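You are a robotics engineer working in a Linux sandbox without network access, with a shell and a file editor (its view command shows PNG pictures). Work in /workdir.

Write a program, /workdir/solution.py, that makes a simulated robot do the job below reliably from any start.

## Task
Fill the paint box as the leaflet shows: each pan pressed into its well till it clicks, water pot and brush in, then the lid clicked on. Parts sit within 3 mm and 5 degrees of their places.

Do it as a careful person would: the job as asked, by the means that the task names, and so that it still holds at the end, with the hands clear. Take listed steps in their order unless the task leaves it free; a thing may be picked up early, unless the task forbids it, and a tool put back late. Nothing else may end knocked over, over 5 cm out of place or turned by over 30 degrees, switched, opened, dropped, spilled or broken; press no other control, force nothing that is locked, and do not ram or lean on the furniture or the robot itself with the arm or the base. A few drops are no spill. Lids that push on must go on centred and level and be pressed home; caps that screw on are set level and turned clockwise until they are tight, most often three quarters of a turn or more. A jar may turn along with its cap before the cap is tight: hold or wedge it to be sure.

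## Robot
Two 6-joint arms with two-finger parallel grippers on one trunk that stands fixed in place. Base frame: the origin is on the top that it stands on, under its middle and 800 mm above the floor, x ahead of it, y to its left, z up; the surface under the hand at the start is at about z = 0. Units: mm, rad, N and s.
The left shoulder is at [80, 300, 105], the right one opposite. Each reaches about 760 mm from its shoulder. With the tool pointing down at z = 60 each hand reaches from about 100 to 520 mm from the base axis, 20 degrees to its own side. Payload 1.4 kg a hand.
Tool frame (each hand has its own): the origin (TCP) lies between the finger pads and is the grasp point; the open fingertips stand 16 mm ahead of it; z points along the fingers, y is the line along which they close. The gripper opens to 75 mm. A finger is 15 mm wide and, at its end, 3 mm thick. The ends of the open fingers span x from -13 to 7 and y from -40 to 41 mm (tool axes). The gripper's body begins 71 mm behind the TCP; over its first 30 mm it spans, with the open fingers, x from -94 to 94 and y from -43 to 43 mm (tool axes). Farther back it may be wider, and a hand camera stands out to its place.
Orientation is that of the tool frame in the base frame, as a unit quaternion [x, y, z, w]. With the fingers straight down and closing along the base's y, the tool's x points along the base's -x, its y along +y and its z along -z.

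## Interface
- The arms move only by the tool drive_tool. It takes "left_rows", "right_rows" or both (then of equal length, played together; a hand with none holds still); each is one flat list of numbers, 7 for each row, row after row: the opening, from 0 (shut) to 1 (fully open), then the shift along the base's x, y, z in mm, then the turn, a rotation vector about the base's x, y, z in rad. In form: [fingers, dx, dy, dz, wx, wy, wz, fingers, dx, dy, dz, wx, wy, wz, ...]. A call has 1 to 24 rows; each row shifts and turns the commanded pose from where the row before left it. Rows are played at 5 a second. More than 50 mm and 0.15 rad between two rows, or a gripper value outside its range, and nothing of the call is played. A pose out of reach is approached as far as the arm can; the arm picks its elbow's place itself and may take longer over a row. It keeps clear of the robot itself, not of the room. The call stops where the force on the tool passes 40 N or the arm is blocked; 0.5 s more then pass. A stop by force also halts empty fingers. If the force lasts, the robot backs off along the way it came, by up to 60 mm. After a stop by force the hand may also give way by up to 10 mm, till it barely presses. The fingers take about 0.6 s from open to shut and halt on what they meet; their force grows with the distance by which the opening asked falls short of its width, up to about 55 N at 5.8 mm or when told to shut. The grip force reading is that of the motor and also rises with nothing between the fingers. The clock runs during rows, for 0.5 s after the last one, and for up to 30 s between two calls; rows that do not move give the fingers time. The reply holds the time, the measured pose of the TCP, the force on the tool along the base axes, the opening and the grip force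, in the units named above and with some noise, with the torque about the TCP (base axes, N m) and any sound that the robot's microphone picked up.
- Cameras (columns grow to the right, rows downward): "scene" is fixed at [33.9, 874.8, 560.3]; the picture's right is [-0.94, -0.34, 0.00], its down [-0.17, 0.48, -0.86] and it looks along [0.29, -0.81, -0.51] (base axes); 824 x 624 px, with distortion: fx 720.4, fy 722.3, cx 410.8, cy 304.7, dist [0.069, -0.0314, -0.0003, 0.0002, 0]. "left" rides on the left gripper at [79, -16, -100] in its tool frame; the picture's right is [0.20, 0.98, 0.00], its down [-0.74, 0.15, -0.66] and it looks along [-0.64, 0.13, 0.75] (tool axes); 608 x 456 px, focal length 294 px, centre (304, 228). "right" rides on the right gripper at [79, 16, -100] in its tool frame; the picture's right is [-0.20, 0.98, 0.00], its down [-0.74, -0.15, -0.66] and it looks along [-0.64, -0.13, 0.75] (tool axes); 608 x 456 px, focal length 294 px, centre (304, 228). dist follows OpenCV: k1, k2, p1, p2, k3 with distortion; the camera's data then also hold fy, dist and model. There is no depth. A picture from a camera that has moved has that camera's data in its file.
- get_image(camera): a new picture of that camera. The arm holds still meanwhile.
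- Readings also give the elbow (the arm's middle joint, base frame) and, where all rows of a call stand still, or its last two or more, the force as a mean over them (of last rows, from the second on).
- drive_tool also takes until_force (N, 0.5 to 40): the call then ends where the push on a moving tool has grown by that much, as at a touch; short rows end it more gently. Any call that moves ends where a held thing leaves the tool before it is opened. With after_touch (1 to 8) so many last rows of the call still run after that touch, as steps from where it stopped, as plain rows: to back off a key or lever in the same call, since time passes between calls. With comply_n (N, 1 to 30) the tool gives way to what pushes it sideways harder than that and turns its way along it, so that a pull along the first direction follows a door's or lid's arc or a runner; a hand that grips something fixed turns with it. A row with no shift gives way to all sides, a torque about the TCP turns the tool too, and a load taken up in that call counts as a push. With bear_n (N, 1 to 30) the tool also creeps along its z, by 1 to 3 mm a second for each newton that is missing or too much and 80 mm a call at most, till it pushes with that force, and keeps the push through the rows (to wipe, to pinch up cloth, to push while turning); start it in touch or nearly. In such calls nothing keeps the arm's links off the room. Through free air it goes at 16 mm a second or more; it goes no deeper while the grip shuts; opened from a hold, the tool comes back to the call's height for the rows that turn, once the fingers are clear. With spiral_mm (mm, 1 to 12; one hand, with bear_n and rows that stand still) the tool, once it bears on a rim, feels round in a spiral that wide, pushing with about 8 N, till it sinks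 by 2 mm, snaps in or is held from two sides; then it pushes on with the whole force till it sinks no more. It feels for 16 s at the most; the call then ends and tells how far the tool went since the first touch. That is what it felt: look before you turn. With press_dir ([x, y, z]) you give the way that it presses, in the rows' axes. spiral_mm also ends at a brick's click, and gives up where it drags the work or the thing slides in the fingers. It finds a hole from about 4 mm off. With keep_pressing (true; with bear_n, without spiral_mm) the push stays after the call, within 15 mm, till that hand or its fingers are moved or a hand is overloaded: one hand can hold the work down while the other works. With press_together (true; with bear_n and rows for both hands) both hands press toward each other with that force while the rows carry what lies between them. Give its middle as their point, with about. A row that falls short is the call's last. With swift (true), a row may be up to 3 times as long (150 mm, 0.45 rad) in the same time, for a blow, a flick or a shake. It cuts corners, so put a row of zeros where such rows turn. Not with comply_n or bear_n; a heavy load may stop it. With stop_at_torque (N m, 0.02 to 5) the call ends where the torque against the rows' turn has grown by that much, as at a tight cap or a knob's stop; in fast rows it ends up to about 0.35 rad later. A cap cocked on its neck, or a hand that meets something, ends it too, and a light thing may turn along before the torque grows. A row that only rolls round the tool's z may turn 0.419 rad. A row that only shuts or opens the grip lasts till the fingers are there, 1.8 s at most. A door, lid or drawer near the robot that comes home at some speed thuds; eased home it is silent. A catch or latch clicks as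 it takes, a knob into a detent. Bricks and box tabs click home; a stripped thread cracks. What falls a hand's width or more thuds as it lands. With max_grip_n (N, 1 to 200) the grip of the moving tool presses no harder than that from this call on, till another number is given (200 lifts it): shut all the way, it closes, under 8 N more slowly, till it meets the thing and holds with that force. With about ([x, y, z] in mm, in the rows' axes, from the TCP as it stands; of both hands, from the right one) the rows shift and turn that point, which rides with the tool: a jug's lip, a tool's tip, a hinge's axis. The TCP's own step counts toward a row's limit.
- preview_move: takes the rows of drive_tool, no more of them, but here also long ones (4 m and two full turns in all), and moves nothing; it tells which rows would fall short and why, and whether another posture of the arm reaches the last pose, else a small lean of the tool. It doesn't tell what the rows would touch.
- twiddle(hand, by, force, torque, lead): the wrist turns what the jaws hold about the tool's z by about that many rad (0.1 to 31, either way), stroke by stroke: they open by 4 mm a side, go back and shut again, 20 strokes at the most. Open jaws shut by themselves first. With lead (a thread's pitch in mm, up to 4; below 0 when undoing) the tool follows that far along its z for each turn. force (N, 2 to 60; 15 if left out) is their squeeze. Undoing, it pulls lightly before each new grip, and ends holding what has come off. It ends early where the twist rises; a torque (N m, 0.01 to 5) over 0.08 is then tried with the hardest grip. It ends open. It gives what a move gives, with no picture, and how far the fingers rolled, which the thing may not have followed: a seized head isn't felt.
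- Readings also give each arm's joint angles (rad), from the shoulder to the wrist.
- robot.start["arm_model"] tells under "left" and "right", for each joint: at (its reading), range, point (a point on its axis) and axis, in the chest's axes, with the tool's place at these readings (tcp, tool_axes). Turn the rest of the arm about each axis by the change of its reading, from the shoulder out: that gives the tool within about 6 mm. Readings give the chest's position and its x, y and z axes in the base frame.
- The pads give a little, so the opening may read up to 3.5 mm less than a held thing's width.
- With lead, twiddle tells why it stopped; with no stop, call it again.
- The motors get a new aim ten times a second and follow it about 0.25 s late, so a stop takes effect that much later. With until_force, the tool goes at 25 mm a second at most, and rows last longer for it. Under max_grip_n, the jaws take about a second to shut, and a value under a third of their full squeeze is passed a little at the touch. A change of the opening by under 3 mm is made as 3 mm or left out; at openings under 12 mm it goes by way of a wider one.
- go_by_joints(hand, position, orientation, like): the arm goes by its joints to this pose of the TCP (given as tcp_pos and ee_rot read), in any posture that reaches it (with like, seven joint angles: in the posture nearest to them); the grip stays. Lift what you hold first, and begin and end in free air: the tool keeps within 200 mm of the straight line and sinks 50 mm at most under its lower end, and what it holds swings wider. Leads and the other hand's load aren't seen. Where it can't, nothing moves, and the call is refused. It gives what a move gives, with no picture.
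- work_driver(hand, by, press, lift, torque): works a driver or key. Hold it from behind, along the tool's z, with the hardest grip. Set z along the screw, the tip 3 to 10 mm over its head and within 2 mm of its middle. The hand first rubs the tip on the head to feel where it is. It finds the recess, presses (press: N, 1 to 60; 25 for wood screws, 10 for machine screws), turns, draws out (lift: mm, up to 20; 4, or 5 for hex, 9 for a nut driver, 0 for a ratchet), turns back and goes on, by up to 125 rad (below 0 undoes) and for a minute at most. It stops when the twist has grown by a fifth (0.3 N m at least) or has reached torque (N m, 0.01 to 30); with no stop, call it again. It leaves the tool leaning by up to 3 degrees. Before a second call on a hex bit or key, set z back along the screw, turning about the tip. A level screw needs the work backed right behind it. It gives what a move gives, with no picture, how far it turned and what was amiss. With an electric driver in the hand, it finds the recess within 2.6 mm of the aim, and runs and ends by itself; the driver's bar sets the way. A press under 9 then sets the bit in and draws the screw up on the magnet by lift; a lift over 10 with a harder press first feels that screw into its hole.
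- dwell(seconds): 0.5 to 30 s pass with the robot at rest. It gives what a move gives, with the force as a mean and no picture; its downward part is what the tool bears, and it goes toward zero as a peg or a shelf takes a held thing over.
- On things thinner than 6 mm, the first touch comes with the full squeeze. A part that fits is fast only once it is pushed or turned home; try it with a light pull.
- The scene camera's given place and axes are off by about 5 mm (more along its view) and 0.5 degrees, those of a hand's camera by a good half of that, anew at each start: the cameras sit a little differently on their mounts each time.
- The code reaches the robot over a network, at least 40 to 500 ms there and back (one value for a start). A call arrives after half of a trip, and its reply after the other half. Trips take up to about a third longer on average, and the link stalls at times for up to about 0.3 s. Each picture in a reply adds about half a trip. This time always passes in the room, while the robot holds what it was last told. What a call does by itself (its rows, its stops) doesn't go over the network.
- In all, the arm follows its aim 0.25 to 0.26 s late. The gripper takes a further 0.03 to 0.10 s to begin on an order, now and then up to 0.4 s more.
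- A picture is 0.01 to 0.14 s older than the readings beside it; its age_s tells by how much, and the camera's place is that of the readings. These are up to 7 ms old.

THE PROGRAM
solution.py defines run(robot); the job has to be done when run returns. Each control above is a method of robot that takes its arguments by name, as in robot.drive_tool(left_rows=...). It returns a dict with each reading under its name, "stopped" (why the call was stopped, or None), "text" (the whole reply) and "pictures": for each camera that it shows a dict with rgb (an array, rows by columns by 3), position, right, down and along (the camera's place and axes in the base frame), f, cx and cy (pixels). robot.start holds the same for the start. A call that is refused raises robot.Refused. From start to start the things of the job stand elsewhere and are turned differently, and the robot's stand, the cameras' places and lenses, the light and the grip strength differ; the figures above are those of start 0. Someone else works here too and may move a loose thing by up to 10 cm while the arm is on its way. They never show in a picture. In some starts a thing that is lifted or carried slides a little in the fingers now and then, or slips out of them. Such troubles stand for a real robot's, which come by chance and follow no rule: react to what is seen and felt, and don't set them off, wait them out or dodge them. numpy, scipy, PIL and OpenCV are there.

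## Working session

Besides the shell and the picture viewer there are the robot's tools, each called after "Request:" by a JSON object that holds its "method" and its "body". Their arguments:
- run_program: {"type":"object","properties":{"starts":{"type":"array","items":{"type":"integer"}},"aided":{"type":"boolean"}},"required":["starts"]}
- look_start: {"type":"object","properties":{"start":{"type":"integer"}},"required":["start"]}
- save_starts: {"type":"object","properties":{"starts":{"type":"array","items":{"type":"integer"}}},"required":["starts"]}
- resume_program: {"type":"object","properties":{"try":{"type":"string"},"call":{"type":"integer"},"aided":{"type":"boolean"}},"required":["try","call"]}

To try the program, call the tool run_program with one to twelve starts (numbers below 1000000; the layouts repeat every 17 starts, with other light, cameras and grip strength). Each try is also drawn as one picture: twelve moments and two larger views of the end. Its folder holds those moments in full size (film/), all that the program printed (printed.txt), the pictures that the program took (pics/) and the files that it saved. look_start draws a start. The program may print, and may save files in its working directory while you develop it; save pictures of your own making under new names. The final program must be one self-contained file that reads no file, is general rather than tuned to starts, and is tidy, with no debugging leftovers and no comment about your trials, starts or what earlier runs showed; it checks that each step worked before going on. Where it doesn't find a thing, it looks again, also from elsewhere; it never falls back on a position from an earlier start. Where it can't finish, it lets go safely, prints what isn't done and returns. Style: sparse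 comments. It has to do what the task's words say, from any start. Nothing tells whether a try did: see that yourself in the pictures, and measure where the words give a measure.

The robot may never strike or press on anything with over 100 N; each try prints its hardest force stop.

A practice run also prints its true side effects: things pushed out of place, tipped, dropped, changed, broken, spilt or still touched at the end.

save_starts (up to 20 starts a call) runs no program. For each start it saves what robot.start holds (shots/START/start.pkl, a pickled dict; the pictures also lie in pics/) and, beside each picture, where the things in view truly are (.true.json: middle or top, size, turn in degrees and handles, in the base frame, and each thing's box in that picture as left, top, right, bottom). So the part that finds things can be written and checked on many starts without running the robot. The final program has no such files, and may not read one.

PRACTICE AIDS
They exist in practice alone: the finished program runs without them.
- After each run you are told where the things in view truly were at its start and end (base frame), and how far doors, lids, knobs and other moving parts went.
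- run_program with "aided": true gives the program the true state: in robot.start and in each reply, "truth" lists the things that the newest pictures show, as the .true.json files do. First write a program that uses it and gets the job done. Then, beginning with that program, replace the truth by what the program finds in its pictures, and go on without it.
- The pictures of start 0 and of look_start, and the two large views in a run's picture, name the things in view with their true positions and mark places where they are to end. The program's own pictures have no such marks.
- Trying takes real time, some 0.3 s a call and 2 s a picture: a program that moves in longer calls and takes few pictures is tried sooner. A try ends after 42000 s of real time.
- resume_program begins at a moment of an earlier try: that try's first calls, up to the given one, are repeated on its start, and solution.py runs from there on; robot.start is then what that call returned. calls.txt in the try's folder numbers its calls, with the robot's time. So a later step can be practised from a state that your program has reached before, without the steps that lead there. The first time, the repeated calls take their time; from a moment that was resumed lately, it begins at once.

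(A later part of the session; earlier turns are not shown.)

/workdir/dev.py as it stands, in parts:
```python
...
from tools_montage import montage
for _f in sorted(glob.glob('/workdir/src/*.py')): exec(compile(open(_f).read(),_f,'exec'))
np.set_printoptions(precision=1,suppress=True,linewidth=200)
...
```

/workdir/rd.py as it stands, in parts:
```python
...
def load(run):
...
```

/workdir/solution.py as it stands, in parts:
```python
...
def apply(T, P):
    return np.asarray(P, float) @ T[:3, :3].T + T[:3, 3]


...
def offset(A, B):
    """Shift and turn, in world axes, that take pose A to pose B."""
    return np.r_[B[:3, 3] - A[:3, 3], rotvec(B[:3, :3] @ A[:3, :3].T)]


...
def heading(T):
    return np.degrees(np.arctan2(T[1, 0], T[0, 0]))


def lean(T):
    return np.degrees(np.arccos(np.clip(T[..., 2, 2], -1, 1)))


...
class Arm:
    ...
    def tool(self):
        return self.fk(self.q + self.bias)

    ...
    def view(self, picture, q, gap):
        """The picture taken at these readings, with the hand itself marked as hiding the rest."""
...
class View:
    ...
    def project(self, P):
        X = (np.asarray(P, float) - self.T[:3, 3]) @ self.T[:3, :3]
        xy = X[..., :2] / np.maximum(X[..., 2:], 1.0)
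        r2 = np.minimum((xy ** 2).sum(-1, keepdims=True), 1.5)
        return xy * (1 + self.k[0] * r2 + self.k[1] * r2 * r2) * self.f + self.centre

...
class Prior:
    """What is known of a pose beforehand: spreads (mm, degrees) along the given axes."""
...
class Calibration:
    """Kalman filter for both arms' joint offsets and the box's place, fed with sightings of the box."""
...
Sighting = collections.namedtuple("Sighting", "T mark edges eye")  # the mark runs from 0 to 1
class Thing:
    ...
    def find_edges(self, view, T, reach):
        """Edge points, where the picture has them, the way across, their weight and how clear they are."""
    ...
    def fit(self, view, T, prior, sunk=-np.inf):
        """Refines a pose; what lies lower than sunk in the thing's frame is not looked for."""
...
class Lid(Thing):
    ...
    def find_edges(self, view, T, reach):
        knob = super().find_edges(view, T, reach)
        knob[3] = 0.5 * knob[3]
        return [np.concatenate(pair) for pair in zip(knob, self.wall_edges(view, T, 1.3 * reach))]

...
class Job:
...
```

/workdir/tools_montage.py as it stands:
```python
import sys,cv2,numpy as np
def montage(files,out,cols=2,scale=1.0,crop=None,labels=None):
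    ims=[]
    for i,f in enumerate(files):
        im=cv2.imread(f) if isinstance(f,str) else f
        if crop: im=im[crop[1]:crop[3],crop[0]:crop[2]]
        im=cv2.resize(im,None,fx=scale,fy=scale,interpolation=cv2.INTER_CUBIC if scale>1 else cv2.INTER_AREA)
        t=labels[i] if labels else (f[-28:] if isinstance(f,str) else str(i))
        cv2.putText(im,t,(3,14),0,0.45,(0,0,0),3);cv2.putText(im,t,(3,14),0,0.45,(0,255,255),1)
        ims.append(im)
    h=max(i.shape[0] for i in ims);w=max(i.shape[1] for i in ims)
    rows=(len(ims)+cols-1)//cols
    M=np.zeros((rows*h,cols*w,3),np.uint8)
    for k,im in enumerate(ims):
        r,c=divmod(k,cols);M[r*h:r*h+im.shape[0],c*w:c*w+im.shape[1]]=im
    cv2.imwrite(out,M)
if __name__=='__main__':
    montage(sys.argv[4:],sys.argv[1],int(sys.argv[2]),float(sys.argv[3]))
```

Request:
{"method": "run_program", "body": {"starts": [4], "aided": true}}

```text
start 4: the program ran to its end; ended at 5100 s after 2416 calls; force stops 0; side effects: none; picture: runs/013_start4/film.png
truly, at the start (base frame, mm): little water pot middle [215.0, 228.0, 23.0], turned 83.0 degrees; short mop brush middle [410.0, 50.0, 23.0], turned 54.0 degrees; yellow paint pan middle [344.0, 289.0, 17.0], turned -26.0 degrees; orange paint pan middle [294.0, 199.0, 17.0], turned 159.0 degrees; red paint pan middle [409.0, 388.0, 8.0], turned 122.0 degrees; pink paint pan middle [342.0, 410.0, 8.0], turned -4.0 degrees; purple paint pan middle [210.0, 339.0, 17.0], turned 42.0 degrees; blue paint pan middle [391.0, 278.0, 17.0], turned -157.0 degrees; green paint pan middle [348.0, 206.0, 17.0], turned -42.0 degrees; brown paint pan middle [471.0, 431.0, 8.0], turned -130.0 degrees; paint box lid middle [317.0, -191.0, 37.0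], turned 131.0 degrees; paint dish middle [550.0, -340.0, 11.0], turned 90.0 degrees; paint dish middle [560.0, -245.0, 11.0], turned 90.0 degrees; paint box leaflet middle [625.0, 247.0, 133.0], turned -88.0 degrees; blunt pencil middle [364.0, -490.0, 3.0], turned 95.0 degrees; paint dish middle [550.0, -150.0, 11.0], turned 90.0 degrees
truly, at the end (base frame, mm): little water pot middle [299.0, -26.0, 37.0], turned -69.0 degrees; short mop brush middle [239.0, 48.0, 28.0], turned 0.0 degrees; yellow paint pan middle [318.0, 130.0, 30.0], turned -90.0 degrees; orange paint pan middle [318.0, 92.0, 30.0], turned -90.0 degrees; red paint pan middle [318.0, 54.0, 30.0], turned 90.0 degrees; pink paint pan middle [318.0, 16.0, 30.0], turned -90.0 degrees; purple paint pan middle [269.0, 130.0, 30.0], turned -90.0 degrees; blue paint pan middle [269.0, 92.0, 30.0], turned -90.0 degrees; green paint pan middle [269.0, 54.0, 30.0], turned -89.0 degrees; brown paint pan middle [269.0, 16.0, 30.0], turned 90.0 degrees; paint box lid middle [286.0, 54.0, 53.0], turned -90.0 degrees; rinsing jar middle [270.0, -570.0, 50.0], turned 90.0 degrees; blunt pencil middle [364.0, -490.0, 3.0], turned 95.0 degrees; blunt pencil middle [392.0, -500.0, 3.0], turned 91.0 degrees; blunt pencil middle [420.0, -510.0, 3.0], turned 87.0 degrees; sharpener button middle [548.0, -490.0, 119.0], slid to -0.0 (shut 0.0, open 4.0)
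truly, parts that move: hair dryer switch turns from -12 (shut) to 12 (open) degrees: -12 at the start, -12 to -12 on the way, -12 at the end; sharpener button slides from 0 (shut) to 4 (open) mm: -0 at the start, -0 to -0 on the way, -0 at the end
orange pan: it cannot be made out in the fingers
pink pan: it cannot be made out in the fingers
water pot: there is no way to take the water pot
water pot: it does not lie as it seemed to
water pot: it does not lie as it seemed to
water pot: it does not lie as it seemed to
water pot: it does not lie as it seemed to
water pot: it does not lie as it seemed to
water pot: there is no way to take the water pot
brush: the box cannot be made out
brush: the fingers do not hold it as they should
brush: the fingers do not hold it as they should
brush: there is no way to take the brush
brush: the fingers do not hold it as they should
brush: the fingers do not hold it as they should
lid: the lid was not found
lid: the lid was not found
lid: the lid was not found
lid: the right hand was stopped: out of reach
lid: the lid was not found
lid: the lid was not found
lid: the lid was not found
lid: the lid was not found
lid: the lid was not found
lid: the lid was not found
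lid: the lid was not found
lid: the lid was not found
lid: the lid was not found
the lid would not go into its place
Not done: lid
```

```bash
cd /workdir && du -sh runs/013_start4/* && wc runs/013_start4/trace.txt && cut -c1-210 runs/013_start4/trace.txt | head -120
```

```text
60K	runs/013_start4/calls.txt
4.0M	runs/013_start4/film
1.7M	runs/013_start4/film.png
733M	runs/013_start4/log.pkl
354M	runs/013_start4/pics
4.0K	runs/013_start4/printed.txt
76K	runs/013_start4/solution.py
44K	runs/013_start4/trace.txt
  776  6857 38801 runs/013_start4/trace.txt
[14 20s] survey left
[27 42s] survey right
[33 60s]    box [-0.6 -9.2  0.8  0.   0.2 -2.2] (423, 0.95)
[33 60s]    box [ 1.2  0.9  0.1 -0.1  0.1 -0. ] (493, 0.99)
[33 60s]    box [-0.6 -1.7  1.4 -0.  -0.4  0.5] (303, 0.9)
[41 82s]    box [ 0.6 -1.1  0.5  0.2 -0.1  0.4] (464, 0.97)
[41 82s]    box [ 0.7 -0.7 -0.2  0.1 -0.2  0.2] (467, 0.99)
[41 82s]    box [-0.5 -0.2  1.1  0.2 -0.4 -0.3] (316, 0.92)
[41 82s] box [294.6  50.4  28. ] h1 l0 board [345.  50.   0.] h1 l0 [(array([-15.5,  -3.7,   6.1, -38.2, -42.3, -36.9]), array([ 1.8,  2.2, -5.4]), array([ 98.1, 101.2, 100.8], dtype=float32)), (array([ 23.9,  
[41 82s]   yellow pan [350.1 290.9  15.3] h154 l0 [0.67, 0.83] true [344.0, 289.0, 17.0] h-26.0 l0
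[41 82s]   orange pan [302.2 199.7  15.9] h160 l0 [0.8] true [294.0, 199.0, 17.0] h159.0 l0
[41 82s]   red pan [415.7 391.    2.5] h123 l0 [0.74] true [409.0, 388.0, 8.0] h122.0 l0
[41 82s]   pink pan [347.3 412.1   7.2] h-4 l0 [0.28, 0.53, 0.67] true [342.0, 410.0, 8.0] h-4.0 l0
[41 82s]   purple pan [215.4 339.3  17.4] h42 l0 [0.87] true [210.0, 339.0, 17.0] h42.0 l0
[41 82s]   blue pan [396.8 277.2  19.6] h24 l0 [0.28, 0.9] true [391.0, 278.0, 17.0] h-157.0 l0
[41 82s]   green pan [353.8 206.8  20.3] h138 l0 [0.39, 0.95] true [348.0, 206.0, 17.0] h-42.0 l0
[41 82s]   brown pan [477.  433.    5.4] h51 l0 [0.35, 0.5, 0.3, 0.72] true [471.0, 431.0, 8.0] h-130.0 l0
[41 82s]   water pot [222.1 229.6  19.4] h2 l0 [0.72] true [215.0, 228.0, 23.0] h83.0 l0
[41 82s]   brush [420.7  49.6  21.9] h0 l0 [0.75] true [410.0, 50.0, 23.0] h54.0 l90
[41 82s]   lid [ 328.3 -191.4   27.7] h42 l0 [0.43, 0.87] true [317.0, -191.0, 37.0] h131.0 l0
[44 102s]   notice [('[281.6 287.1  19.5] h156 l0', 0.92, 54)]
[46 108s]   notice [('[281.6 287.   16.8] h155 l0', 0.9, 60)]
[46 108s] FOUND yellow pan [281.6 287.   16.8] h155 l0 0.9 true [275.0, 287.0, 17.0] h-25.0 l0
[46 108s] plan left g 75 w 32 pitch 0 picklean 0 seat 0.1s
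[48 114s]   notice [('[280.5 287.6  17.5] h154 l0', 0.81, 70)]
[54 125s]  picked gap 32.0 hold-nominal [0.4 0.  1.  0.  0.  0. ]
[54 125s]  > insert
[56 129s]   hold [0.  0.2 0.8 0.  3.5 0.2] 0.88 [326.1 129.9  61.3] h92 l17 true [318.0, 128.0, 59.0] h-89.0 l14
[56 129s]    box [-0.3  0.5  0.6  0.2  0.  -0.3] (282, 0.89)
[58 131s]   hold [ 0.2  0.2 -0.3  0.   0.7  0.1] 0.87 [326.7 130.8  52.9] h91 l15 true [318.0, 129.0, 51.0] h-91.0 l12
[58 131s]    box [ 1.2  0.2  0.5 -0.1 -0.1 -0. ] (251, 0.84)
[60 132s]   hold [-0.2 -0.1  0.3  0.1  0.   0. ] 0.9 [327.8 130.6  44.2] h92 l14 true [319.0, 129.0, 43.0] h-90.0 l11
[60 132s]    box [ 0.9  0.1  0.  -0.1 -0.2  0. ] (245, 0.82)
[67 149s]    * ['heard: snap'] None [[-1.6, -0.9, 14.3], [1.2, -0.6, 0.0]]
[68 150s]   press True [-0.6, 0.2, 3.7] true [318.0, 130.0, 30.0] h-90.0 l0
[68 150s]   at [ 0.4  0.7  0.1 -0.  -0.1  0.3] true [318.0, 130.0, 30.0] h-90.0 l0
[71 154s]  let go true [318.0, 130.0, 30.0] h-90.0 l0
[73 158s]    box [-0.1  0.8 -1.3  0.   0.1  0.3] (376, 0.95)
[73 158s]   misfit 0.74 true [318.0, 130.0, 30.0] h-90.0 l0
[73 158s] FINISH yellow pan True clicked True cpu 25
[75 161s]   notice [('[300.7 200.3  17.6] h-20 l0', 0.86, 65)]
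[75 161s] FOUND orange pan [300.7 200.3  17.6] h-20 l0 0.86 true [294.0, 199.0, 17.0] h159.0 l0
[75 161s] plan left g 105 w 22 pitch 0 picklean 0 seat 0.0s
[77 166s]   notice [('[302.8 199.8  17.3] h159 l0', 0.86, 69)]
[83 176s]  picked gap 20.7 hold-nominal [ 0.9  0.  -0.1  0.   0.   0. ]
[83 176s]  > insert
[85 182s]   !! view_load it cannot be made out in the fingers
[85 182s]   !! insert it cannot be made out in the fingers
[85 182s]  > recover
[87 184s]  > set_aside
[90 193s]   at [  86.7 -177.2   -6.4  -13.6    3.9   30. ] true [404.0, -82.0, 21.0] h121.0 l14
[93 197s]  let go true [403.0, -84.0, 17.0] h121.0 l0
[97 210s]   notice [('[414.3 -82.5  17.8] h121 l0', 0.91, 68)]
[97 210s] FOUND orange pan [414.3 -82.5  17.8] h121 l0 0.91 true [403.0, -84.0, 17.0] h121.0 l0
[97 210s] plan right g 74 w 32 pitch 12 picklean 12 seat 0.0s
[99 216s]   notice [('[415.5 -80.5  17.1] h121 l0', 0.84, 71), ('[ 320.5 -244.9   30. ] h-163 l77', 0.34, 23)]
[105 226s]  picked gap 32.0 hold-nominal [ 0.1  0.  -2.   0.   0.   0. ]
[105 226s]  > insert
[108 236s]   hold [ 3.5 -0.4 -3.4 -0.1  5.8 -0.3] 0.77 [326.   87.3  70.5] h-89 l10 true [320.0, 88.0, 68.0] h-89.0 l15
[108 236s]    box [-1.5  1.5  0.4  0.2  0.1 -0.1] (277, 0.95)
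[112 240s]   hold [-3.8 -0.4  5.4  0.  -6.8 -0. ] 0.8 [326.7 100.9  50.8] h-87 l21 true [317.0, 98.0, 51.0] h-88.0 l20
[112 240s]    box [ 0.8  0.2 -0.   0.2  0.2 -0.3] (265, 0.9)
[116 244s]   hold [ 0.1  0.  -0.3 -0.1 -0.7  0. ] 0.86 [328.9  91.5  44.9] h-89 l15 true [321.0, 87.0, 45.0] h-90.0 l14
[116 244s]    box [-1.   1.5  0.1  0.1  0.2  0.1] (274, 0.91)
[125 264s]    * ['heard: snap'] None [[3.6, 1.6, 1.2], [-0.6, 0.0, 18.9]]
[126 265s]   press True [-5.2, -6.7, -1.8] true [318.0, 92.0, 30.0] h-90.0 l0
[126 265s]   at [ 0.2  1.  -0.4  0.   0.2 -0.1] true [318.0, 92.0, 30.0] h-90.0 l0
[129 269s]  let go true [318.0, 92.0, 30.0] h-90.0 l0
[131 273s]    box [ 1.  -1.1  0.9 -0.   0.2 -0.1] (256, 0.92)
[131 273s]   misfit 0.83 true [318.0, 92.0, 30.0] h-90.0 l0
[131 273s] FINISH orange pan True clicked True cpu 31
[134 282s]   notice [('[415.9 389.3   6.5] h122 l0', 0.85, 66), ('[459.5 594.3  29.7] h-93 l71', 0.55, 33)]
[134 282s] FOUND red pan [415.9 389.3   6.5] h122 l0 0.85 true [409.0, 388.0, 8.0] h122.0 l0
[134 282s] plan left g 75 w 32 pitch 0 picklean 0 seat 0.0s
[136 287s]   notice [('[416.4 390.2   7.1] h122 l0', 0.9, 77)]
[140 294s]  picked gap 32.0 hold-nominal [-0.5  0.   0.1  0.   0.   0. ]
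[140 294s]  > insert
[142 299s]   hold [ 2.2  0.2  0.1  0.2  4.4 -0.4] 0.92 [326.3  56.5  62.6] h91 l11 true [317.0, 55.0, 62.0] h91.0 l14
[142 299s]    box [ 0.5 -0.5  0.5  0.3 -0.1 -0.2] (272, 0.95)
[145 302s]   hold [-0.8  0.2  1.1  0.1 -6.5  0. ] 0.95 [328.4  52.8  52.8] h92 l20 true [317.0, 52.0, 53.0] h91.0 l17
[145 302s]    box [ 0.2  0.4  0.4  0.  -0.2  0. ] (275, 0.95)
[148 305s]   hold [-0.3  0.2  0.4 -0.  -1.1 -0.1] 0.92 [327.7  55.2  44.8] h92 l15 true [318.0, 56.0, 45.0] h91.0 l12
[148 305s]    box [-0.6 -0.9  0.2  0.3 -0.1 -0.3] (287, 0.95)
[157 323s]    * ['heard: snap'] None [[-0.9, 1.5, 18.2], [1.4, -1.0, 0.9]]
[158 325s]   press True [-4.1, 4.8, -0.1] true [318.0, 54.0, 30.0] h90.0 l1
[158 325s]   at [-0.5  0.2 -0.1  0.6 -0.2  0.2] true [318.0, 54.0, 30.0] h90.0 l1
[161 329s]  let go true [318.0, 54.0, 30.0] h90.0 l0
[163 333s]    box [-0.5 -0.4 -0.5 -0.3  0.4  0.4] (275, 0.91)
[163 333s]   misfit 1.05 true [318.0, 54.0, 30.0] h90.0 l0
[163 333s] FINISH red pan True clicked True cpu 34
[165 337s]   notice [('[348.6 411.1   7.3] h176 l0', 0.55, 53)]
[167 342s]   notice [('[349.  411.6   6.8] h-4 l0', 0.86, 60)]
[167 342s] FOUND pink pan [349.  411.6   6.8] h-4 l0 0.86 true [342.0, 410.0, 8.0] h-4.0 l0
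[167 342s] plan left g 105 w 22 pitch 0 picklean 0 seat 0.0s
[170 350s]   notice [('[350.9 411.6   5.6] h-4 l0', 0.81, 64)]
[175 358s]  picked gap 21.1 hold-nominal [ 0.5  0.  -0.9  0.   0.   0. ]
[175 358s]  > insert
[178 365s]   hold [ 0.5  0.6 -0.1  0.  -2.5  0.3] 0.37 [328.1  18.9  64. ] h91 l13 true [319.0, 20.0, 65.0] h91.0 l14
[178 365s]    box [-2.4 -1.7 -0.8 -0.2  0.4 -0.2] (302, 0.99)
[181 368s]   !! view_load it cannot be made out in the fingers
[181 368s]   !! insert it cannot be made out in the fingers
[181 368s]  > recover
[183 371s]  > set_aside
[185 376s]   at [ -87.2 -112.1    1.1  -12.3   10.6    0.2] true [232.0, -94.0, 31.0] h92.0 l18
[188 380s]  let go true [233.0, -93.0, 17.0] h77.0 l0
[191 389s]   notice [('[245.7 -94.6  18. ] h78 l0', 0.93, 73)]
[191 389s] FOUND pink pan [245.7 -94.6  18. ] h78 l0 0.93 true [233.0, -93.0, 17.0] h77.0 l0
[191 389s] plan right g 45 w 22 pitch 0 picklean 0 seat 0.0s
[193 395s]   notice [('[249.3 -92.9  18.5] h78 l0', 0.76, 63)]
[197 403s]  picked gap 20.7 hold-nominal [0.8 0.  0.  0.  0.  0. ]
[197 403s]  > insert
[200 410s]   hold [-0.4 -0.3  0.4 -0.  -0.6 -0.5] 0.34 [330.2  15.2  62.8] h-88 l14 true [320.0, 14.0, 63.0] h-89.0 l14
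[200 410s]    box [ 0.6  0.7 -0.9 -0.1  0.5 -0.2] (186, 0.98)
[202 412s]   hold [ 0.5  0.1 -0.8 -0.1  4.3  0.1] 0.34 [330.6  17.   50.5] h-89 l12 true [320.0, 16.0, 50.0] h-89.0 l13
[202 412s]    box [ 0.5  0.6 -1.1  0.1  0.2 -0.2] (184, 0.94)
[206 416s]   hold [-0.   0.1 -0.   0.1  0.4  0.1] 0.42 [330.5  17.4  41.7] h-89 l14 true [322.0, 15.0, 40.0] h-90.0 l16
[206 416s]    box [-1.6  1.8 -0.2  0.3  0.1  0.1] (172, 0.93)
[215 435s]    * ['heard: snap'] None [[2.3, 1.2, 2.0], [-0.2, -1.4, 19.3]]
[216 436s]   press True [1.9, -0.2, 2.1] true [318.0, 16.0, 30.0] h-90.0 l0
[216 436s]   at [-2.7  1.1  1.3  0.1  0.3 -0. ] true [318.0, 16.0, 30.0] h-90.0 l0
```

View /workdir/runs/013_start4/film.png

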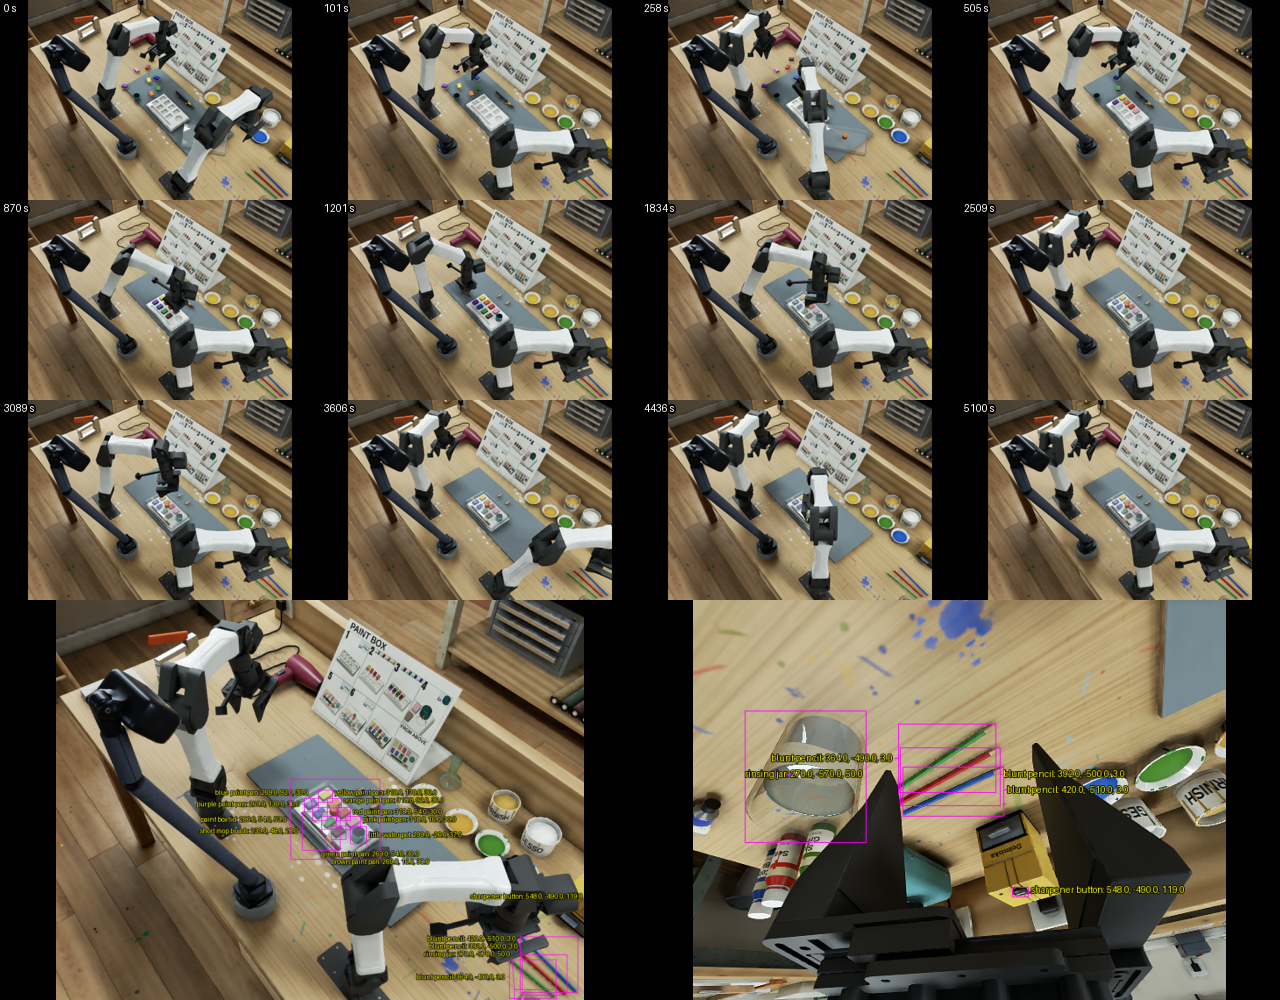

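```bash
cd /workdir && ls -l --time-style=full-iso runs/013_start4/ solution.py | cut -c30-; ls runs/013_start4/pics | wc -l; df -h . | tail -1; grep -n "FINISH\|FOUND\|!!" runs/013_start4/trace.txt | cut -c1-130 | sed -n 10,75p
```

```text
4 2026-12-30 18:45:20.640580049 +0000 solution.py



57885 1970-01-01 00:00:00.000000000 +0000 calls.txt
 4096 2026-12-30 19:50:28.168744862 +0000 film
48104 1970-01-01 00:00:00.000000000 +0000 film.png
33333 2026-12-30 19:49:10.637790396 +0000 log.pkl
69632 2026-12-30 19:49:04.039309607 +0000 pics
 1100 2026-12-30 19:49:10.637790396 +0000 printed.txt
75404 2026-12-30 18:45:47.890328921 +0000 solution.py
38801 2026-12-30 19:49:10.640741592 +0000 trace.txt
1820
/dev/vda        252G  3.7G   78G   5% /
93:[167 342s] FOUND pink pan [349.  411.6   6.8] h-4 l0 0.86 true [342.0, 410.0, 8.0] h-4.0 l0
100:[181 368s]   !! view_load it cannot be made out in the fingers
101:[181 368s]   !! insert it cannot be made out in the fingers
107:[191 389s] FOUND pink pan [245.7 -94.6  18. ] h78 l0 0.93 true [233.0, -93.0, 17.0] h77.0 l0
124:[221 444s] FINISH pink pan True clicked True cpu 40
126:[224 452s] FOUND purple pan [217.1 340.5  16.8] h42 l0 0.92 true [210.0, 339.0, 17.0] h42.0 l0
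143:[254 502s] FINISH purple pan True clicked True cpu 42
145:[256 505s] FOUND blue pan [399.4 280.2  15.8] h24 l0 0.88 true [391.0, 278.0, 17.0] h-157.0 l0
163:[290 564s] FINISH blue pan False clicked False cpu 45
165:[292 568s] FOUND blue pan [277.3  91.2  33.2] h91 l11 0.87 true [267.0, 91.0, 33.0] h-90.0 l12
170:[296 576s] FINISH blue pan False clicked False cpu 46
187:[327 635s] FINISH blue pan True clicked True cpu 47
189:[330 644s] FOUND green pan [358.1 208.   16.6] h138 l0 0.93 true [348.0, 206.0, 17.0] h-42.0 l0
206:[362 694s] FINISH green pan True clicked True cpu 50
208:[364 699s] FOUND brown pan [478.2 432.6   5.9] h50 l0 0.89 true [471.0, 431.0, 8.0] h-130.0 l0
225:[398 757s] FINISH brown pan True clicked True cpu 53
234:[438 846s] FOUND water pot [226.5 227.8  22.2] h0 l0 0.61 true [215.0, 228.0, 23.0] h83.0 l0
252:[473 910s] FINISH water pot False clicked False cpu 60
265:[518 1006s] FOUND water pot [321.2 -20.6  28. ] h-0 l25 0.47 true [299.0, -26.0, 37.0] h-69.0 l7
266:[518 1006s]   !! plan there is no way to take the water pot
270:[524 1029s] FOUND water pot [312.1 -18.3  42.1] h3 l49 0.65 true [299.0, -26.0, 37.0] h-69.0 l7
273:[526 1033s]   !! pick it does not lie as it seemed to
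277:[532 1044s] FOUND water pot [313.5 -21.5  41. ] h2 l26 0.71 true [299.0, -26.0, 37.0] h-69.0 l7
280:[534 1048s]   !! pick it does not lie as it seemed to
284:[540 1059s] FOUND water pot [312.4 -18.4  42.4] h3 l48 0.67 true [299.0, -26.0, 37.0] h-69.0 l7
287:[542 1062s]   !! pick it does not lie as it seemed to
291:[548 1073s] FOUND water pot [313.1 -20.9  40.3] h0 l27 0.67 true [299.0, -26.0, 37.0] h-69.0 l7
294:[551 1081s]   !! pick it does not lie as it seemed to
298:[557 1093s] FOUND water pot [312.1 -18.4  42.3] h1 l48 0.68 true [299.0, -26.0, 37.0] h-69.0 l7
301:[560 1102s]   !! pick it does not lie as it seemed to
307:[571 1126s] FOUND water pot [321.6 -19.7  27.1] h7 l25 0.51 true [299.0, -26.0, 37.0] h-69.0 l7
308:[571 1126s]   !! plan there is no way to take the water pot
312:[577 1148s] FOUND water pot [310.7 -21.6  40.3] h7 l28 0.68 true [299.0, -26.0, 37.0] h-69.0 l7
317:[581 1156s] FINISH water pot True clicked False cpu 105
319:[585 1168s] FOUND brush [423.1  51.6  21.6] h1 l0 0.71 true [410.0, 50.0, 23.0] h54.0 l90
330:[602 1192s]   !! insert the box cannot be made out
336:[611 1210s] FOUND brush [288.  259.7  13.2] h0 l0 0.64 true [277.0, 258.0, 16.0] h0.0 l90
353:[637 1251s] FINISH brush False clicked False cpu 110
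355:[639 1255s] FOUND brush [247.1  48.4  34. ] h0 l0 0.6 true [238.0, 48.0, 28.0] h0.0 l90
360:[643 1263s] FINISH brush False clicked False cpu 111
363:[650 1280s]   !! pick the fingers do not hold it as they should
376:[697 1382s] FOUND brush [251.9  53.4  41.1] h0 l0 0.5 true [238.0, 48.0, 28.0] h0.0 l90
379:[704 1394s]   !! pick the fingers do not hold it as they should
382:[708 1400s] FOUND brush [250.5  46.6  28.3] h1 l0 0.68 true [238.0, 48.0, 28.0] h0.0 l90
387:[712 1407s] FINISH brush False clicked False cpu 117
388:[712 1407s]   !! plan there is no way to take the brush
391:[716 1414s] FOUND brush [248.1  47.7  33.1] h0 l0 0.67 true [238.0, 48.0, 28.0] h0.0 l90
396:[720 1421s] FINISH brush False clicked False cpu 118
399:[728 1443s]   !! pick the fingers do not hold it as they should
408:[742 1474s] FOUND brush [249.2  49.8  35.7] h1 l0 0.55 true [239.0, 48.0, 28.0] h0.0 l90
411:[749 1486s]   !! pick the fingers do not hold it as they should
414:[753 1492s] FOUND brush [249.8  50.7  33.3] h1 l0 0.67 true [239.0, 48.0, 28.0] h0.0 l90
417:[755 1494s] FINISH brush True clicked False cpu 122
419:[758 1502s] FOUND lid [ 331.1 -198.5   25. ] h41 l1 0.79 true [318.0, -194.0, 37.0] h131.0 l0
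437:[794 1562s] FINISH lid False clicked False cpu 125
462:[917 1828s]   !! find the lid was not found
488:[1041 2103s]   !! find the lid was not found
514:[1164 2368s]   !! find the lid was not found
538:[1276 2609s]   !! survey the right hand was stopped: out of reach
539:[1276 2609s]   !! find the right hand was stopped: out of reach
565:[1399 2884s]   !! find the lid was not found
591:[1527 3173s]   !! find the lid was not found
617:[1655 3449s]   !! find the lid was not found
643:[1783 3727s]   !! find the lid was not found
669:[1911 4002s]   !! find the lid was not found
695:[2035 4271s]   !! find the lid was not found
```

```bash
cd /workdir; sed -n '146,164p;226,255p;319,354p;419,442p' runs/013_start4/trace.txt | cut -c1-170
```

```text
[256 505s] plan left g 105 w 22 pitch 0 picklean 0 seat 0.0s
[258 510s]   notice [('[400.8 280.3  16.5] h23 l0', 0.89, 71)]
[262 517s]  picked gap 21.1 hold-nominal [ 0.  0. -1.  0.  0.  0.]
[262 517s]  > insert
[264 522s]   hold [-0.2  0.7  2.5  0.  -0.5  0.3] 0.74 [280.9  92.6  60.3] h90 l14 true [269.0, 95.0, 62.0] h-91.0 l13
[264 522s]    box [-1.8 -2.7  0.3  0.   0.1 -0.1] (324, 0.99)
[267 525s]   hold [-0.5  0.2  0.7 -0.  -0.6 -0.1] 0.76 [280.7  90.4  52.3] h90 l15 true [268.0, 91.0, 55.0] h-90.0 l14
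[267 525s]    box [-0.  -0.8  0.1 -0.1 -0.   0. ] (319, 0.99)
[271 529s]   hold [ 0.7  0.1 -1.1 -0.1  0.4  0.1] 0.74 [280.3  90.6  43.9] h90 l14 true [268.0, 91.0, 46.0] h-91.0 l13
[271 529s]    box [ 0.4 -0.5  0.  -0.1  0.   0.2] (319, 0.99)
[283 552s]   press False [1.8, 1.5, 3.6] true [266.0, 92.0, 35.0] h-89.0 l3
[283 552s]   at [-2.7 -0.   2.6  0.4  1.  -0. ] true [266.0, 92.0, 35.0] h-89.0 l3
[286 556s]  let go true [267.0, 91.0, 33.0] h-90.0 l12
[288 559s]    box [-0.4 -1.  -1.1 -0.1 -0.2 -0.4] (212, 0.85)
[288 559s]   misfit 1.7 true [267.0, 91.0, 33.0] h-90.0 l12
[290 564s]    box [ 1.   0.6 -0.6 -0.  -0.2  0.3] (290, 0.97)
[290 564s]   misfit 1.4 true [267.0, 91.0, 33.0] h-90.0 l12
[290 564s] FINISH blue pan False clicked False cpu 45
[292 568s]   notice [('[277.3  91.2  33.2] h91 l11', 0.87, 72)]
[400 761s]   notice [('[225.7 229.3  22.8] h-4 l0', 0.4, 49)]
[402 766s]   notice [('[230.5 238.   11.3] h-2 l24', 0.43, 35)]
[405 774s]   notice [('[226.2 227.9  19.7] h-0 l0', 0.61, 45)]
[407 779s]   notice [('[225.5 229.3  22.6] h-2 l0', 0.39, 50)]
[409 785s]   notice [('[224.8 229.7  21.7] h1 l0', 0.39, 47)]
[421 806s] survey left
[434 834s] survey right
[438 846s]   notice [('[226.5 227.8  22.2] h0 l0', 0.61, 68)]
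[438 846s] FOUND water pot [226.5 227.8  22.2] h0 l0 0.61 true [215.0, 228.0, 23.0] h83.0 l0
[438 846s] plan left g 45 w 36 pitch 0 picklean 0 seat 0.2s
[441 855s]   notice [('[226.  229.2  21.1] h-1 l0', 0.41, 51)]
[447 865s]  picked gap 35.4 hold-nominal [ 0.4 -0.  -1.3  0.   0.   0. ]
[447 865s]  > insert
[450 873s]   hold [ 1.1  0.6 -0.9 -0.2 -2.5  0.2] 0.72 [307.7 -24.9  74.3] h-150 l13 true [297.0, -23.0, 73.0] h-67.0 l15
[450 873s]    box [ 0.6 -1.   2.8 -0.1  0.8 -0.4] (132, 0.96)
[454 877s]   hold [-1.  -0.2  1.   0.9 -0.9  0. ] 0.59 [309.7 -28.1  60. ] h-150 l14 true [298.0, -26.0, 60.0] h-67.0 l17
[454 877s]    box [ 0.6  0.2  2.6 -0.   0.5  0.1] (127, 0.97)
[458 881s]   hold [ 0.7  0.1 -0.8 -0.3  0.8 -0.1] 0.56 [309.5 -26.5  52. ] h-150 l16 true [299.0, -23.0, 51.0] h-66.0 l18
[458 881s]    box [-1.  -1.6  1.9 -0.1  0.4 -0.2] (124, 0.98)
[466 898s]   press False [-3.7, 5.2, 0.9] true [297.0, -26.0, 40.0] h-68.0 l1
[466 898s]   at [-1.5 -2.7  3.3 -0.5  0.8 -0.4] true [297.0, -26.0, 40.0] h-68.0 l1
[469 902s]  let go true [299.0, -26.0, 37.0] h-69.0 l7
[471 906s]    box [-0.7 -0.5 -1.1 -0.1 -0.6  0.6] (92, 1.0)
[471 906s]   misfit 1.2 true [299.0, -26.0, 37.0] h-69.0 l7
[473 910s]    box [ 0.3 -2.2  0.3 -0.4  1.2 -0.3] (167, 0.93)
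[473 910s]   misfit inf true [299.0, -26.0, 37.0] h-69.0 l7
[473 910s] FINISH water pot False clicked False cpu 60
[475 914s]   notice [('[310.7 -28.7  37.9] h2 l0', 0.41, 45)]
[477 918s]   notice [('[321.2 -29.9  25. ] h-5 l0', 0.27, 23)]
[479 924s]   notice [('[313.2 -28.5  39.3] h-6 l0', 0.3, 29)]
[585 1168s] FOUND brush [423.1  51.6  21.6] h1 l0 0.71 true [410.0, 50.0, 23.0] h54.0 l90
[585 1168s] plan left g 37 w 12 pitch 0 picklean 0 seat 0.1s
[587 1172s]   notice [('[421.   51.5  26.6] h1 l5', 0.51, 59)]
[593 1182s]  picked gap 11.6 hold-nominal [-3.9  0.   1.4  0.   0.   0. ]
[593 1182s]  > insert
[595 1186s]   hold [-0.1  1.  -4.3 -0.1  1.7  0.6] 0.4 [246.9  46.7  59.5] h-0 l2 true [234.0, 52.0, 63.0] h98.0 l94
[595 1186s]    box [-0.1 -1.2 -0.4 -0.1 -0.9 -0.4] (69, 0.86)
[598 1188s]   hold [ 1.2  0.  -0.6 -0.1 -0.6  0. ] 0.38 [248.7  48.1  46.4] h-0 l2 true [234.0, 52.0, 49.0] h73.0 l92
[598 1188s]    box [ 0.8 -0.5  0.8 -0.3 -0.7 -0.1] (64, 0.83)
[602 1192s]   hold [ 0.4 -0.   0.1 -0.1 -1.9  0.5] 0.45 [250.3  47.2  38.5] h0 l2 true [237.0, 51.0, 41.0] h82.0 l93
[602 1192s]    box None (45, 0.76)
[602 1192s]   !! insert the box cannot be made out
[602 1192s]  > recover
[604 1196s]  > set_aside
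[606 1201s]   at [ 43.4 210.3 -10.5   0.4   0.9  -1. ] true [280.0, 257.0, 22.0] h99.0 l95
[609 1205s]  let go true [277.0, 258.0, 16.0] h0.0 l90
[611 1210s]   notice [('[288.  259.7  13.2] h0 l0', 0.64, 83)]
[611 1210s] FOUND brush [288.  259.7  13.2] h0 l0 0.64 true [277.0, 258.0, 16.0] h0.0 l90
[611 1210s] plan left g 38 w 12 pitch 8 picklean 8 seat 0.1s
[614 1216s]   notice [('[287.8 262.1  22.9] h1 l5', 0.46, 65)]
[620 1226s]  picked gap 11.2 hold-nominal [-1.3  0.   4.9  0.   0.   0. ]
[620 1226s]  > insert
[622 1230s]   hold [ 0.4  0.8 -2.1 -0.1 -0.1  0.7] 0.47 [249.8  46.2  61. ] h-0 l0 true [238.0, 48.0, 64.0] h4.0 l94
[622 1230s]    box [-1.2 -0.6 -1.5 -0.  -1.2 -0.3] (69, 0.74)
[624 1232s]   hold [ 0.4  0.3  0.9 -0.1 -1.   0. ] 0.41 [249.2  47.7  42.1] h0 l2 true [237.0, 49.0, 46.0] h5.0 l94
[624 1232s]    box [-1.  -0.8  0.   0.  -0.5 -0.4] (54, 0.79)
[628 1236s]   hold [-0.2 -0.1 -0.1 -0.1  1.  -0.1] 0.45 [249.1  47.3  37. ] h1 l1 true [236.0, 49.0, 40.0] h6.0 l95
[628 1236s]    box [-0.5 -0.3  0.4  0.   0.1 -0.1] (53, 0.79)
[630 1239s]   at [ 0.1 -1.2  5.9 -0.3 -0.1 -0.2] true [237.0, 47.0, 38.0] h4.0 l94
[633 1243s]  let go true [238.0, 48.0, 28.0] h0.0 l90
[635 1246s]    box [ 0.3  1.2  0.7 -0.1  0.6  0.4] (100, 0.99)
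[635 1246s]   misfit 1.12 true [238.0, 48.0, 28.0] h0.0 l90
[637 1251s]    box [ 0.1 -0.4 -0.6 -0.4 -0.1  0. ] (102, 1.0)
[637 1251s]   misfit 1.66 true [238.0, 48.0, 28.0] h0.0 l90
[637 1251s] FINISH brush False clicked False cpu 110
[639 1255s]   notice [('[247.1  48.4  34. ] h0 l0', 0.6, 76)]
[758 1502s] FOUND lid [ 331.1 -198.5   25. ] h41 l1 0.79 true [318.0, -194.0, 37.0] h131.0 l0
[758 1502s] plan right g 164 w 24 pitch 0 picklean 1 seat 0.1s
[760 1506s]   notice [('[ 331.8 -197.1   24.9] h42 l1', 0.82, 66)]
[764 1513s]  picked gap 22.8 hold-nominal [ 0.4  0.  -0.1  0.   0.   0. ]
[764 1513s]  > insert
[767 1522s]   hold [-0.6 -0.7  0.5  0.9 -0.2  0.3] 0.51 [291.2  43.5  89.7] h-180 l5 true [277.0, 45.0, 99.0] h-90.0 l4
[767 1522s]    box [ 3.5  0.6  2.6 -1.2 -0.5  0.1] (88, 0.9)
[771 1526s]   hold [-0.1  0.2 -0.1  0.2 -0.2  0. ] 0.52 [294.8  44.   65.3] h-179 l4 true [281.0, 45.0, 75.0] h-90.0 l4
[771 1526s]    box [ 2.5  1.2  2.5 -1.4 -0.6  0. ] (101, 0.9)
[775 1530s]   hold [ 0.1 -0.   0.   0.   0.3  0. ] 0.46 [294.2  45.3  57.8] h-179 l4 true [281.0, 47.0, 67.0] h-90.0 l4
[775 1530s]    box [ 1.8  0.8  2.4 -1.3 -0.5 -0.1] (91, 0.85)
[787 1549s]   press False [-4.3, -7.1, -0.4] true [286.0, 53.0, 53.0] h-90.0 l2
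[787 1549s]   at [-0.8  1.4  2.6 -1.5  0.  -0.1] true [286.0, 53.0, 53.0] h-90.0 l2
[790 1553s]  let go true [286.0, 54.0, 53.0] h-90.0 l2
[792 1558s]    box [-0.9  0.2 -2.2 -0.2 -0.9 -0.5] (78, 1.0)
[792 1558s]   misfit 1.2 true [286.0, 54.0, 53.0] h-90.0 l2
[794 1562s]    box [ 0.2 -2.3  0.1  0.  -0.3  0.5] (90, 1.0)
[794 1562s]   misfit 1.55 true [286.0, 54.0, 53.0] h-90.0 l2
[794 1562s] FINISH lid False clicked False cpu 125
[798 1575s]   notice []
[800 1579s]   notice []
[802 1584s]   notice []
[804 1588s]   notice []
[806 1592s]   notice []
```

```bash
cd /workdir && cat > pics.py <<'E'
"""pics.py RUN n1 n2 ... : montage of the pictures of these call numbers"""
import sys,glob,cv2,os
from tools_montage import montage
run=glob.glob('runs/'+sys.argv[1]+'*')[0]
print(sorted(os.listdir(run+'/pics'))[:6])
E
python pics.py 013; sed -n '1,8p;84,86p' runs/013_start4/calls.txt
```

```text
['000_left.json', '000_left.png', '000_right.json', '000_right.png', '000_scene.json', '000_scene.png']
1 0.8 s go_by_joints
2 1.5 s go_by_joints
3 3.7 s drive_tool
4 3.7 s get_image
5 6.8 s drive_tool
6 6.8 s get_image
7 9.8 s drive_tool
8 9.9 s get_image
84 181.8 s drive_tool
85 181.9 s get_image
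86 183.7 s drive_tool
```

```bash
cd /workdir && cat > grab.py <<'E'
"""grab.py RUN [lastcall]: replays a run with its own solution.py; saves the state at every picture to RUN/states.pkl"""
import sys,glob,pickle,os,copy,numpy as np
run=glob.glob('/workdir/runs/'+sys.argv[1]+'*')[0];last=int(sys.argv[2]) if len(sys.argv)>2 else 10**9
class Stop(BaseException):pass
class Replay:
    class Refused(Exception):pass
    def __init__(s):s.f=open(run+'/log.pkl','rb');s.start=pickle.load(s.f)[2];s.n=0
    def __getattr__(s,name):
        def call(**k):
            try:n,kk,r=pickle.load(s.f)
            except EOFError:raise Stop
            s.n+=1
            if n!=name:print('diverged at',s.n);raise Stop
            if s.n>last:raise Stop
            return r
        return call
os.chdir('/workdir/tmp');ns={};exec(compile(open(run+'/solution.py').read(),'sol','exec'),ns)
R=Replay();S={};B=[]
init=ns['Bench'].__init__
def i2(s,r):init(s,r);B.append(s)
ns['Bench'].__init__=i2
look=ns['Arm'].look
def l2(a):
    v=look(a);b=B[0];f=sys._getframe(1);who=[]
    while f:who.append(f.f_code.co_name);f=f.f_back
    S[R.n]=dict(side=a.side,picture=v.picture,q=v.q,gap=v.gap,bias=a.bias.copy(),mount=a.mount,white=a.white,load=a.load and a.load.name,hold=a.hold,
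      box=b.box if b.calibration else None,P=b.calibration.P.copy() if b.calibration else None,biases=[x.bias.copy() for x in b.arms],seated=[t.name for t in b.things if t.seated],
      where={t.name:b.where(t) for t in b.things} if b.calibration else {},truth=dict(ns['_R'][0].truth),who=[w for w in who if w in('view_load','find','pick','finish','survey','calibrate','insert','put_down')])
    return v
ns['Arm'].look=l2
try:ns['run'](R,False)
except Stop:pass
st=dict(R.start);pickle.dump((st,S),open(run+'/states.pkl','wb'));print(len(S),'states')
E
cat > st.py <<'E'
import glob,sys,pickle,json,time
from tools_montage import montage
for _f in sorted(glob.glob('/workdir/src/*.py')): exec(compile(open(_f).read(),_f,'exec'))
np.set_printoptions(precision=1,suppress=True,linewidth=200)
class Fake:
    def __init__(s,st):s.start=st
def states(run):return pickle.load(open(glob.glob('/workdir/runs/'+run+'*')[0]+'/states.pkl','rb'))
def restore(st,s):
    j=Job(Fake(st));b=j.bench;a=b.arms[s['side']=='right']
    for x,bias in zip(b.arms,s['biases']):x.bias=bias.copy()
    a.q,a.gap,a.mount,a.white,a.hold=s['q'],s['gap'],s['mount'],s['white'],s['hold'];a.width=a.gap
    b.named={t.name:t for t in b.things};a.load=b.named.get(s['load']);b.busy=a
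    if s['box'] is not None:b.calibration=Calibration(b.arms,s['box']);b.calibration.P=s['P'].copy()
    for t in b.things:
        t.seated=t.name in s['seated'];T=s['where'].get(t.name)
        if T is not None and not t.seated:t.leads=[Sighting(T,.6,0,T[:3,3])]
    a.look=lambda:a.view(s['picture'],s['q'],s['gap'])
    return j,b,a,a.look()
def true(s,name):
    k={'water pot':'little','brush':'short','lid':'paint box lid'}.get(name,name.split()[0]);return [t for n,t in s['truth'].items() if n.startswith(k)][0]
def bgr(v):return np.ascontiguousarray(np.asarray(v.picture['rgb'])[...,::-1])
def dots(im,uv,c,s=1,o=0,r=1.):
    for x in (uv-o+.5)*s-.5:
        if abs(x).max()<5000:cv2.circle(im,tuple(int(k*16) for k in x),int(16*r),c,-1,cv2.LINE_AA,4)
def zoom(v,p,r,s,th=None,T=None,mask=True):
    u=np.round(v.project(p)).astype(int).clip(-200,800)-r;cut=lambda im:cv2.copyMakeBorder(im,500,500,500,500,cv2.BORDER_CONSTANT)[u[1]+500:u[1]+500+2*r,u[0]+500:u[0]+500+2*r]
    im=cv2.resize(cut(bgr(v)),None,fx=s,fy=s,interpolation=cv2.INTER_CUBIC)
    if mask:cv2.drawContours(im,cv2.findContours(cv2.resize(cut(v.hidden),None,fx=s,fy=s,interpolation=cv2.INTER_NEAREST),cv2.RETR_LIST,cv2.CHAIN_APPROX_NONE)[0],-1,(255,0,255),1)
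    if T is not None:
        P,f,n,w,c=th.find_edges(v,T,2);x=v.project(apply(T,P));ok=(c>.5)&(abs(((x-f)*n).sum(1))<1)
        dots(im,x[(w>0)&ok],(0,255,0),s,u);dots(im,x[(w>0)&~ok],(0,0,255),s,u);dots(im,x[w==0],(160,160,160),s,u,.7)
    return im
def fT(T):return 'None' if T is None else f'{T[:3,3]} h{heading(T):.0f} l{lean(T):.1f}'
def dT(A,B):return offset(A,B)*[1,1,1,57.3,57.3,57.3]
E
python grab.py 013 810 && cat > t24.py <<'E'
from st import *
st,S=states('013');o=[];lab=[]
for n in (60,85,108,181,206,271,450,458):
    j,b,a,v=restore(st,S[n]);T=a.tool@a.hold;s=a.load.fit(v,T,Prior(T,(2.5,.6,2),(1,5,1.5),a.tool[:3,:3]))
    o.append(zoom(v,T[:3,3],70,3,a.load,s.T));lab.append(f'{n} {s.mark:.2f} {s.edges:.0f}')
montage(o,'tmp/m.png',4,labels=lab)
E
python t24.py
```

```text
orange pan: it cannot be made out in the fingers
pink pan: it cannot be made out in the fingers
water pot: there is no way to take the water pot
water pot: it does not lie as it seemed to
water pot: it does not lie as it seemed to
water pot: it does not lie as it seemed to
water pot: it does not lie as it seemed to
water pot: it does not lie as it seemed to
water pot: there is no way to take the water pot
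brush: the box cannot be made out
brush: the fingers do not hold it as they should
brush: the fingers do not hold it as they should
brush: there is no way to take the brush
brush: the fingers do not hold it as they should
brush: the fingers do not hold it as they should
216 states
```

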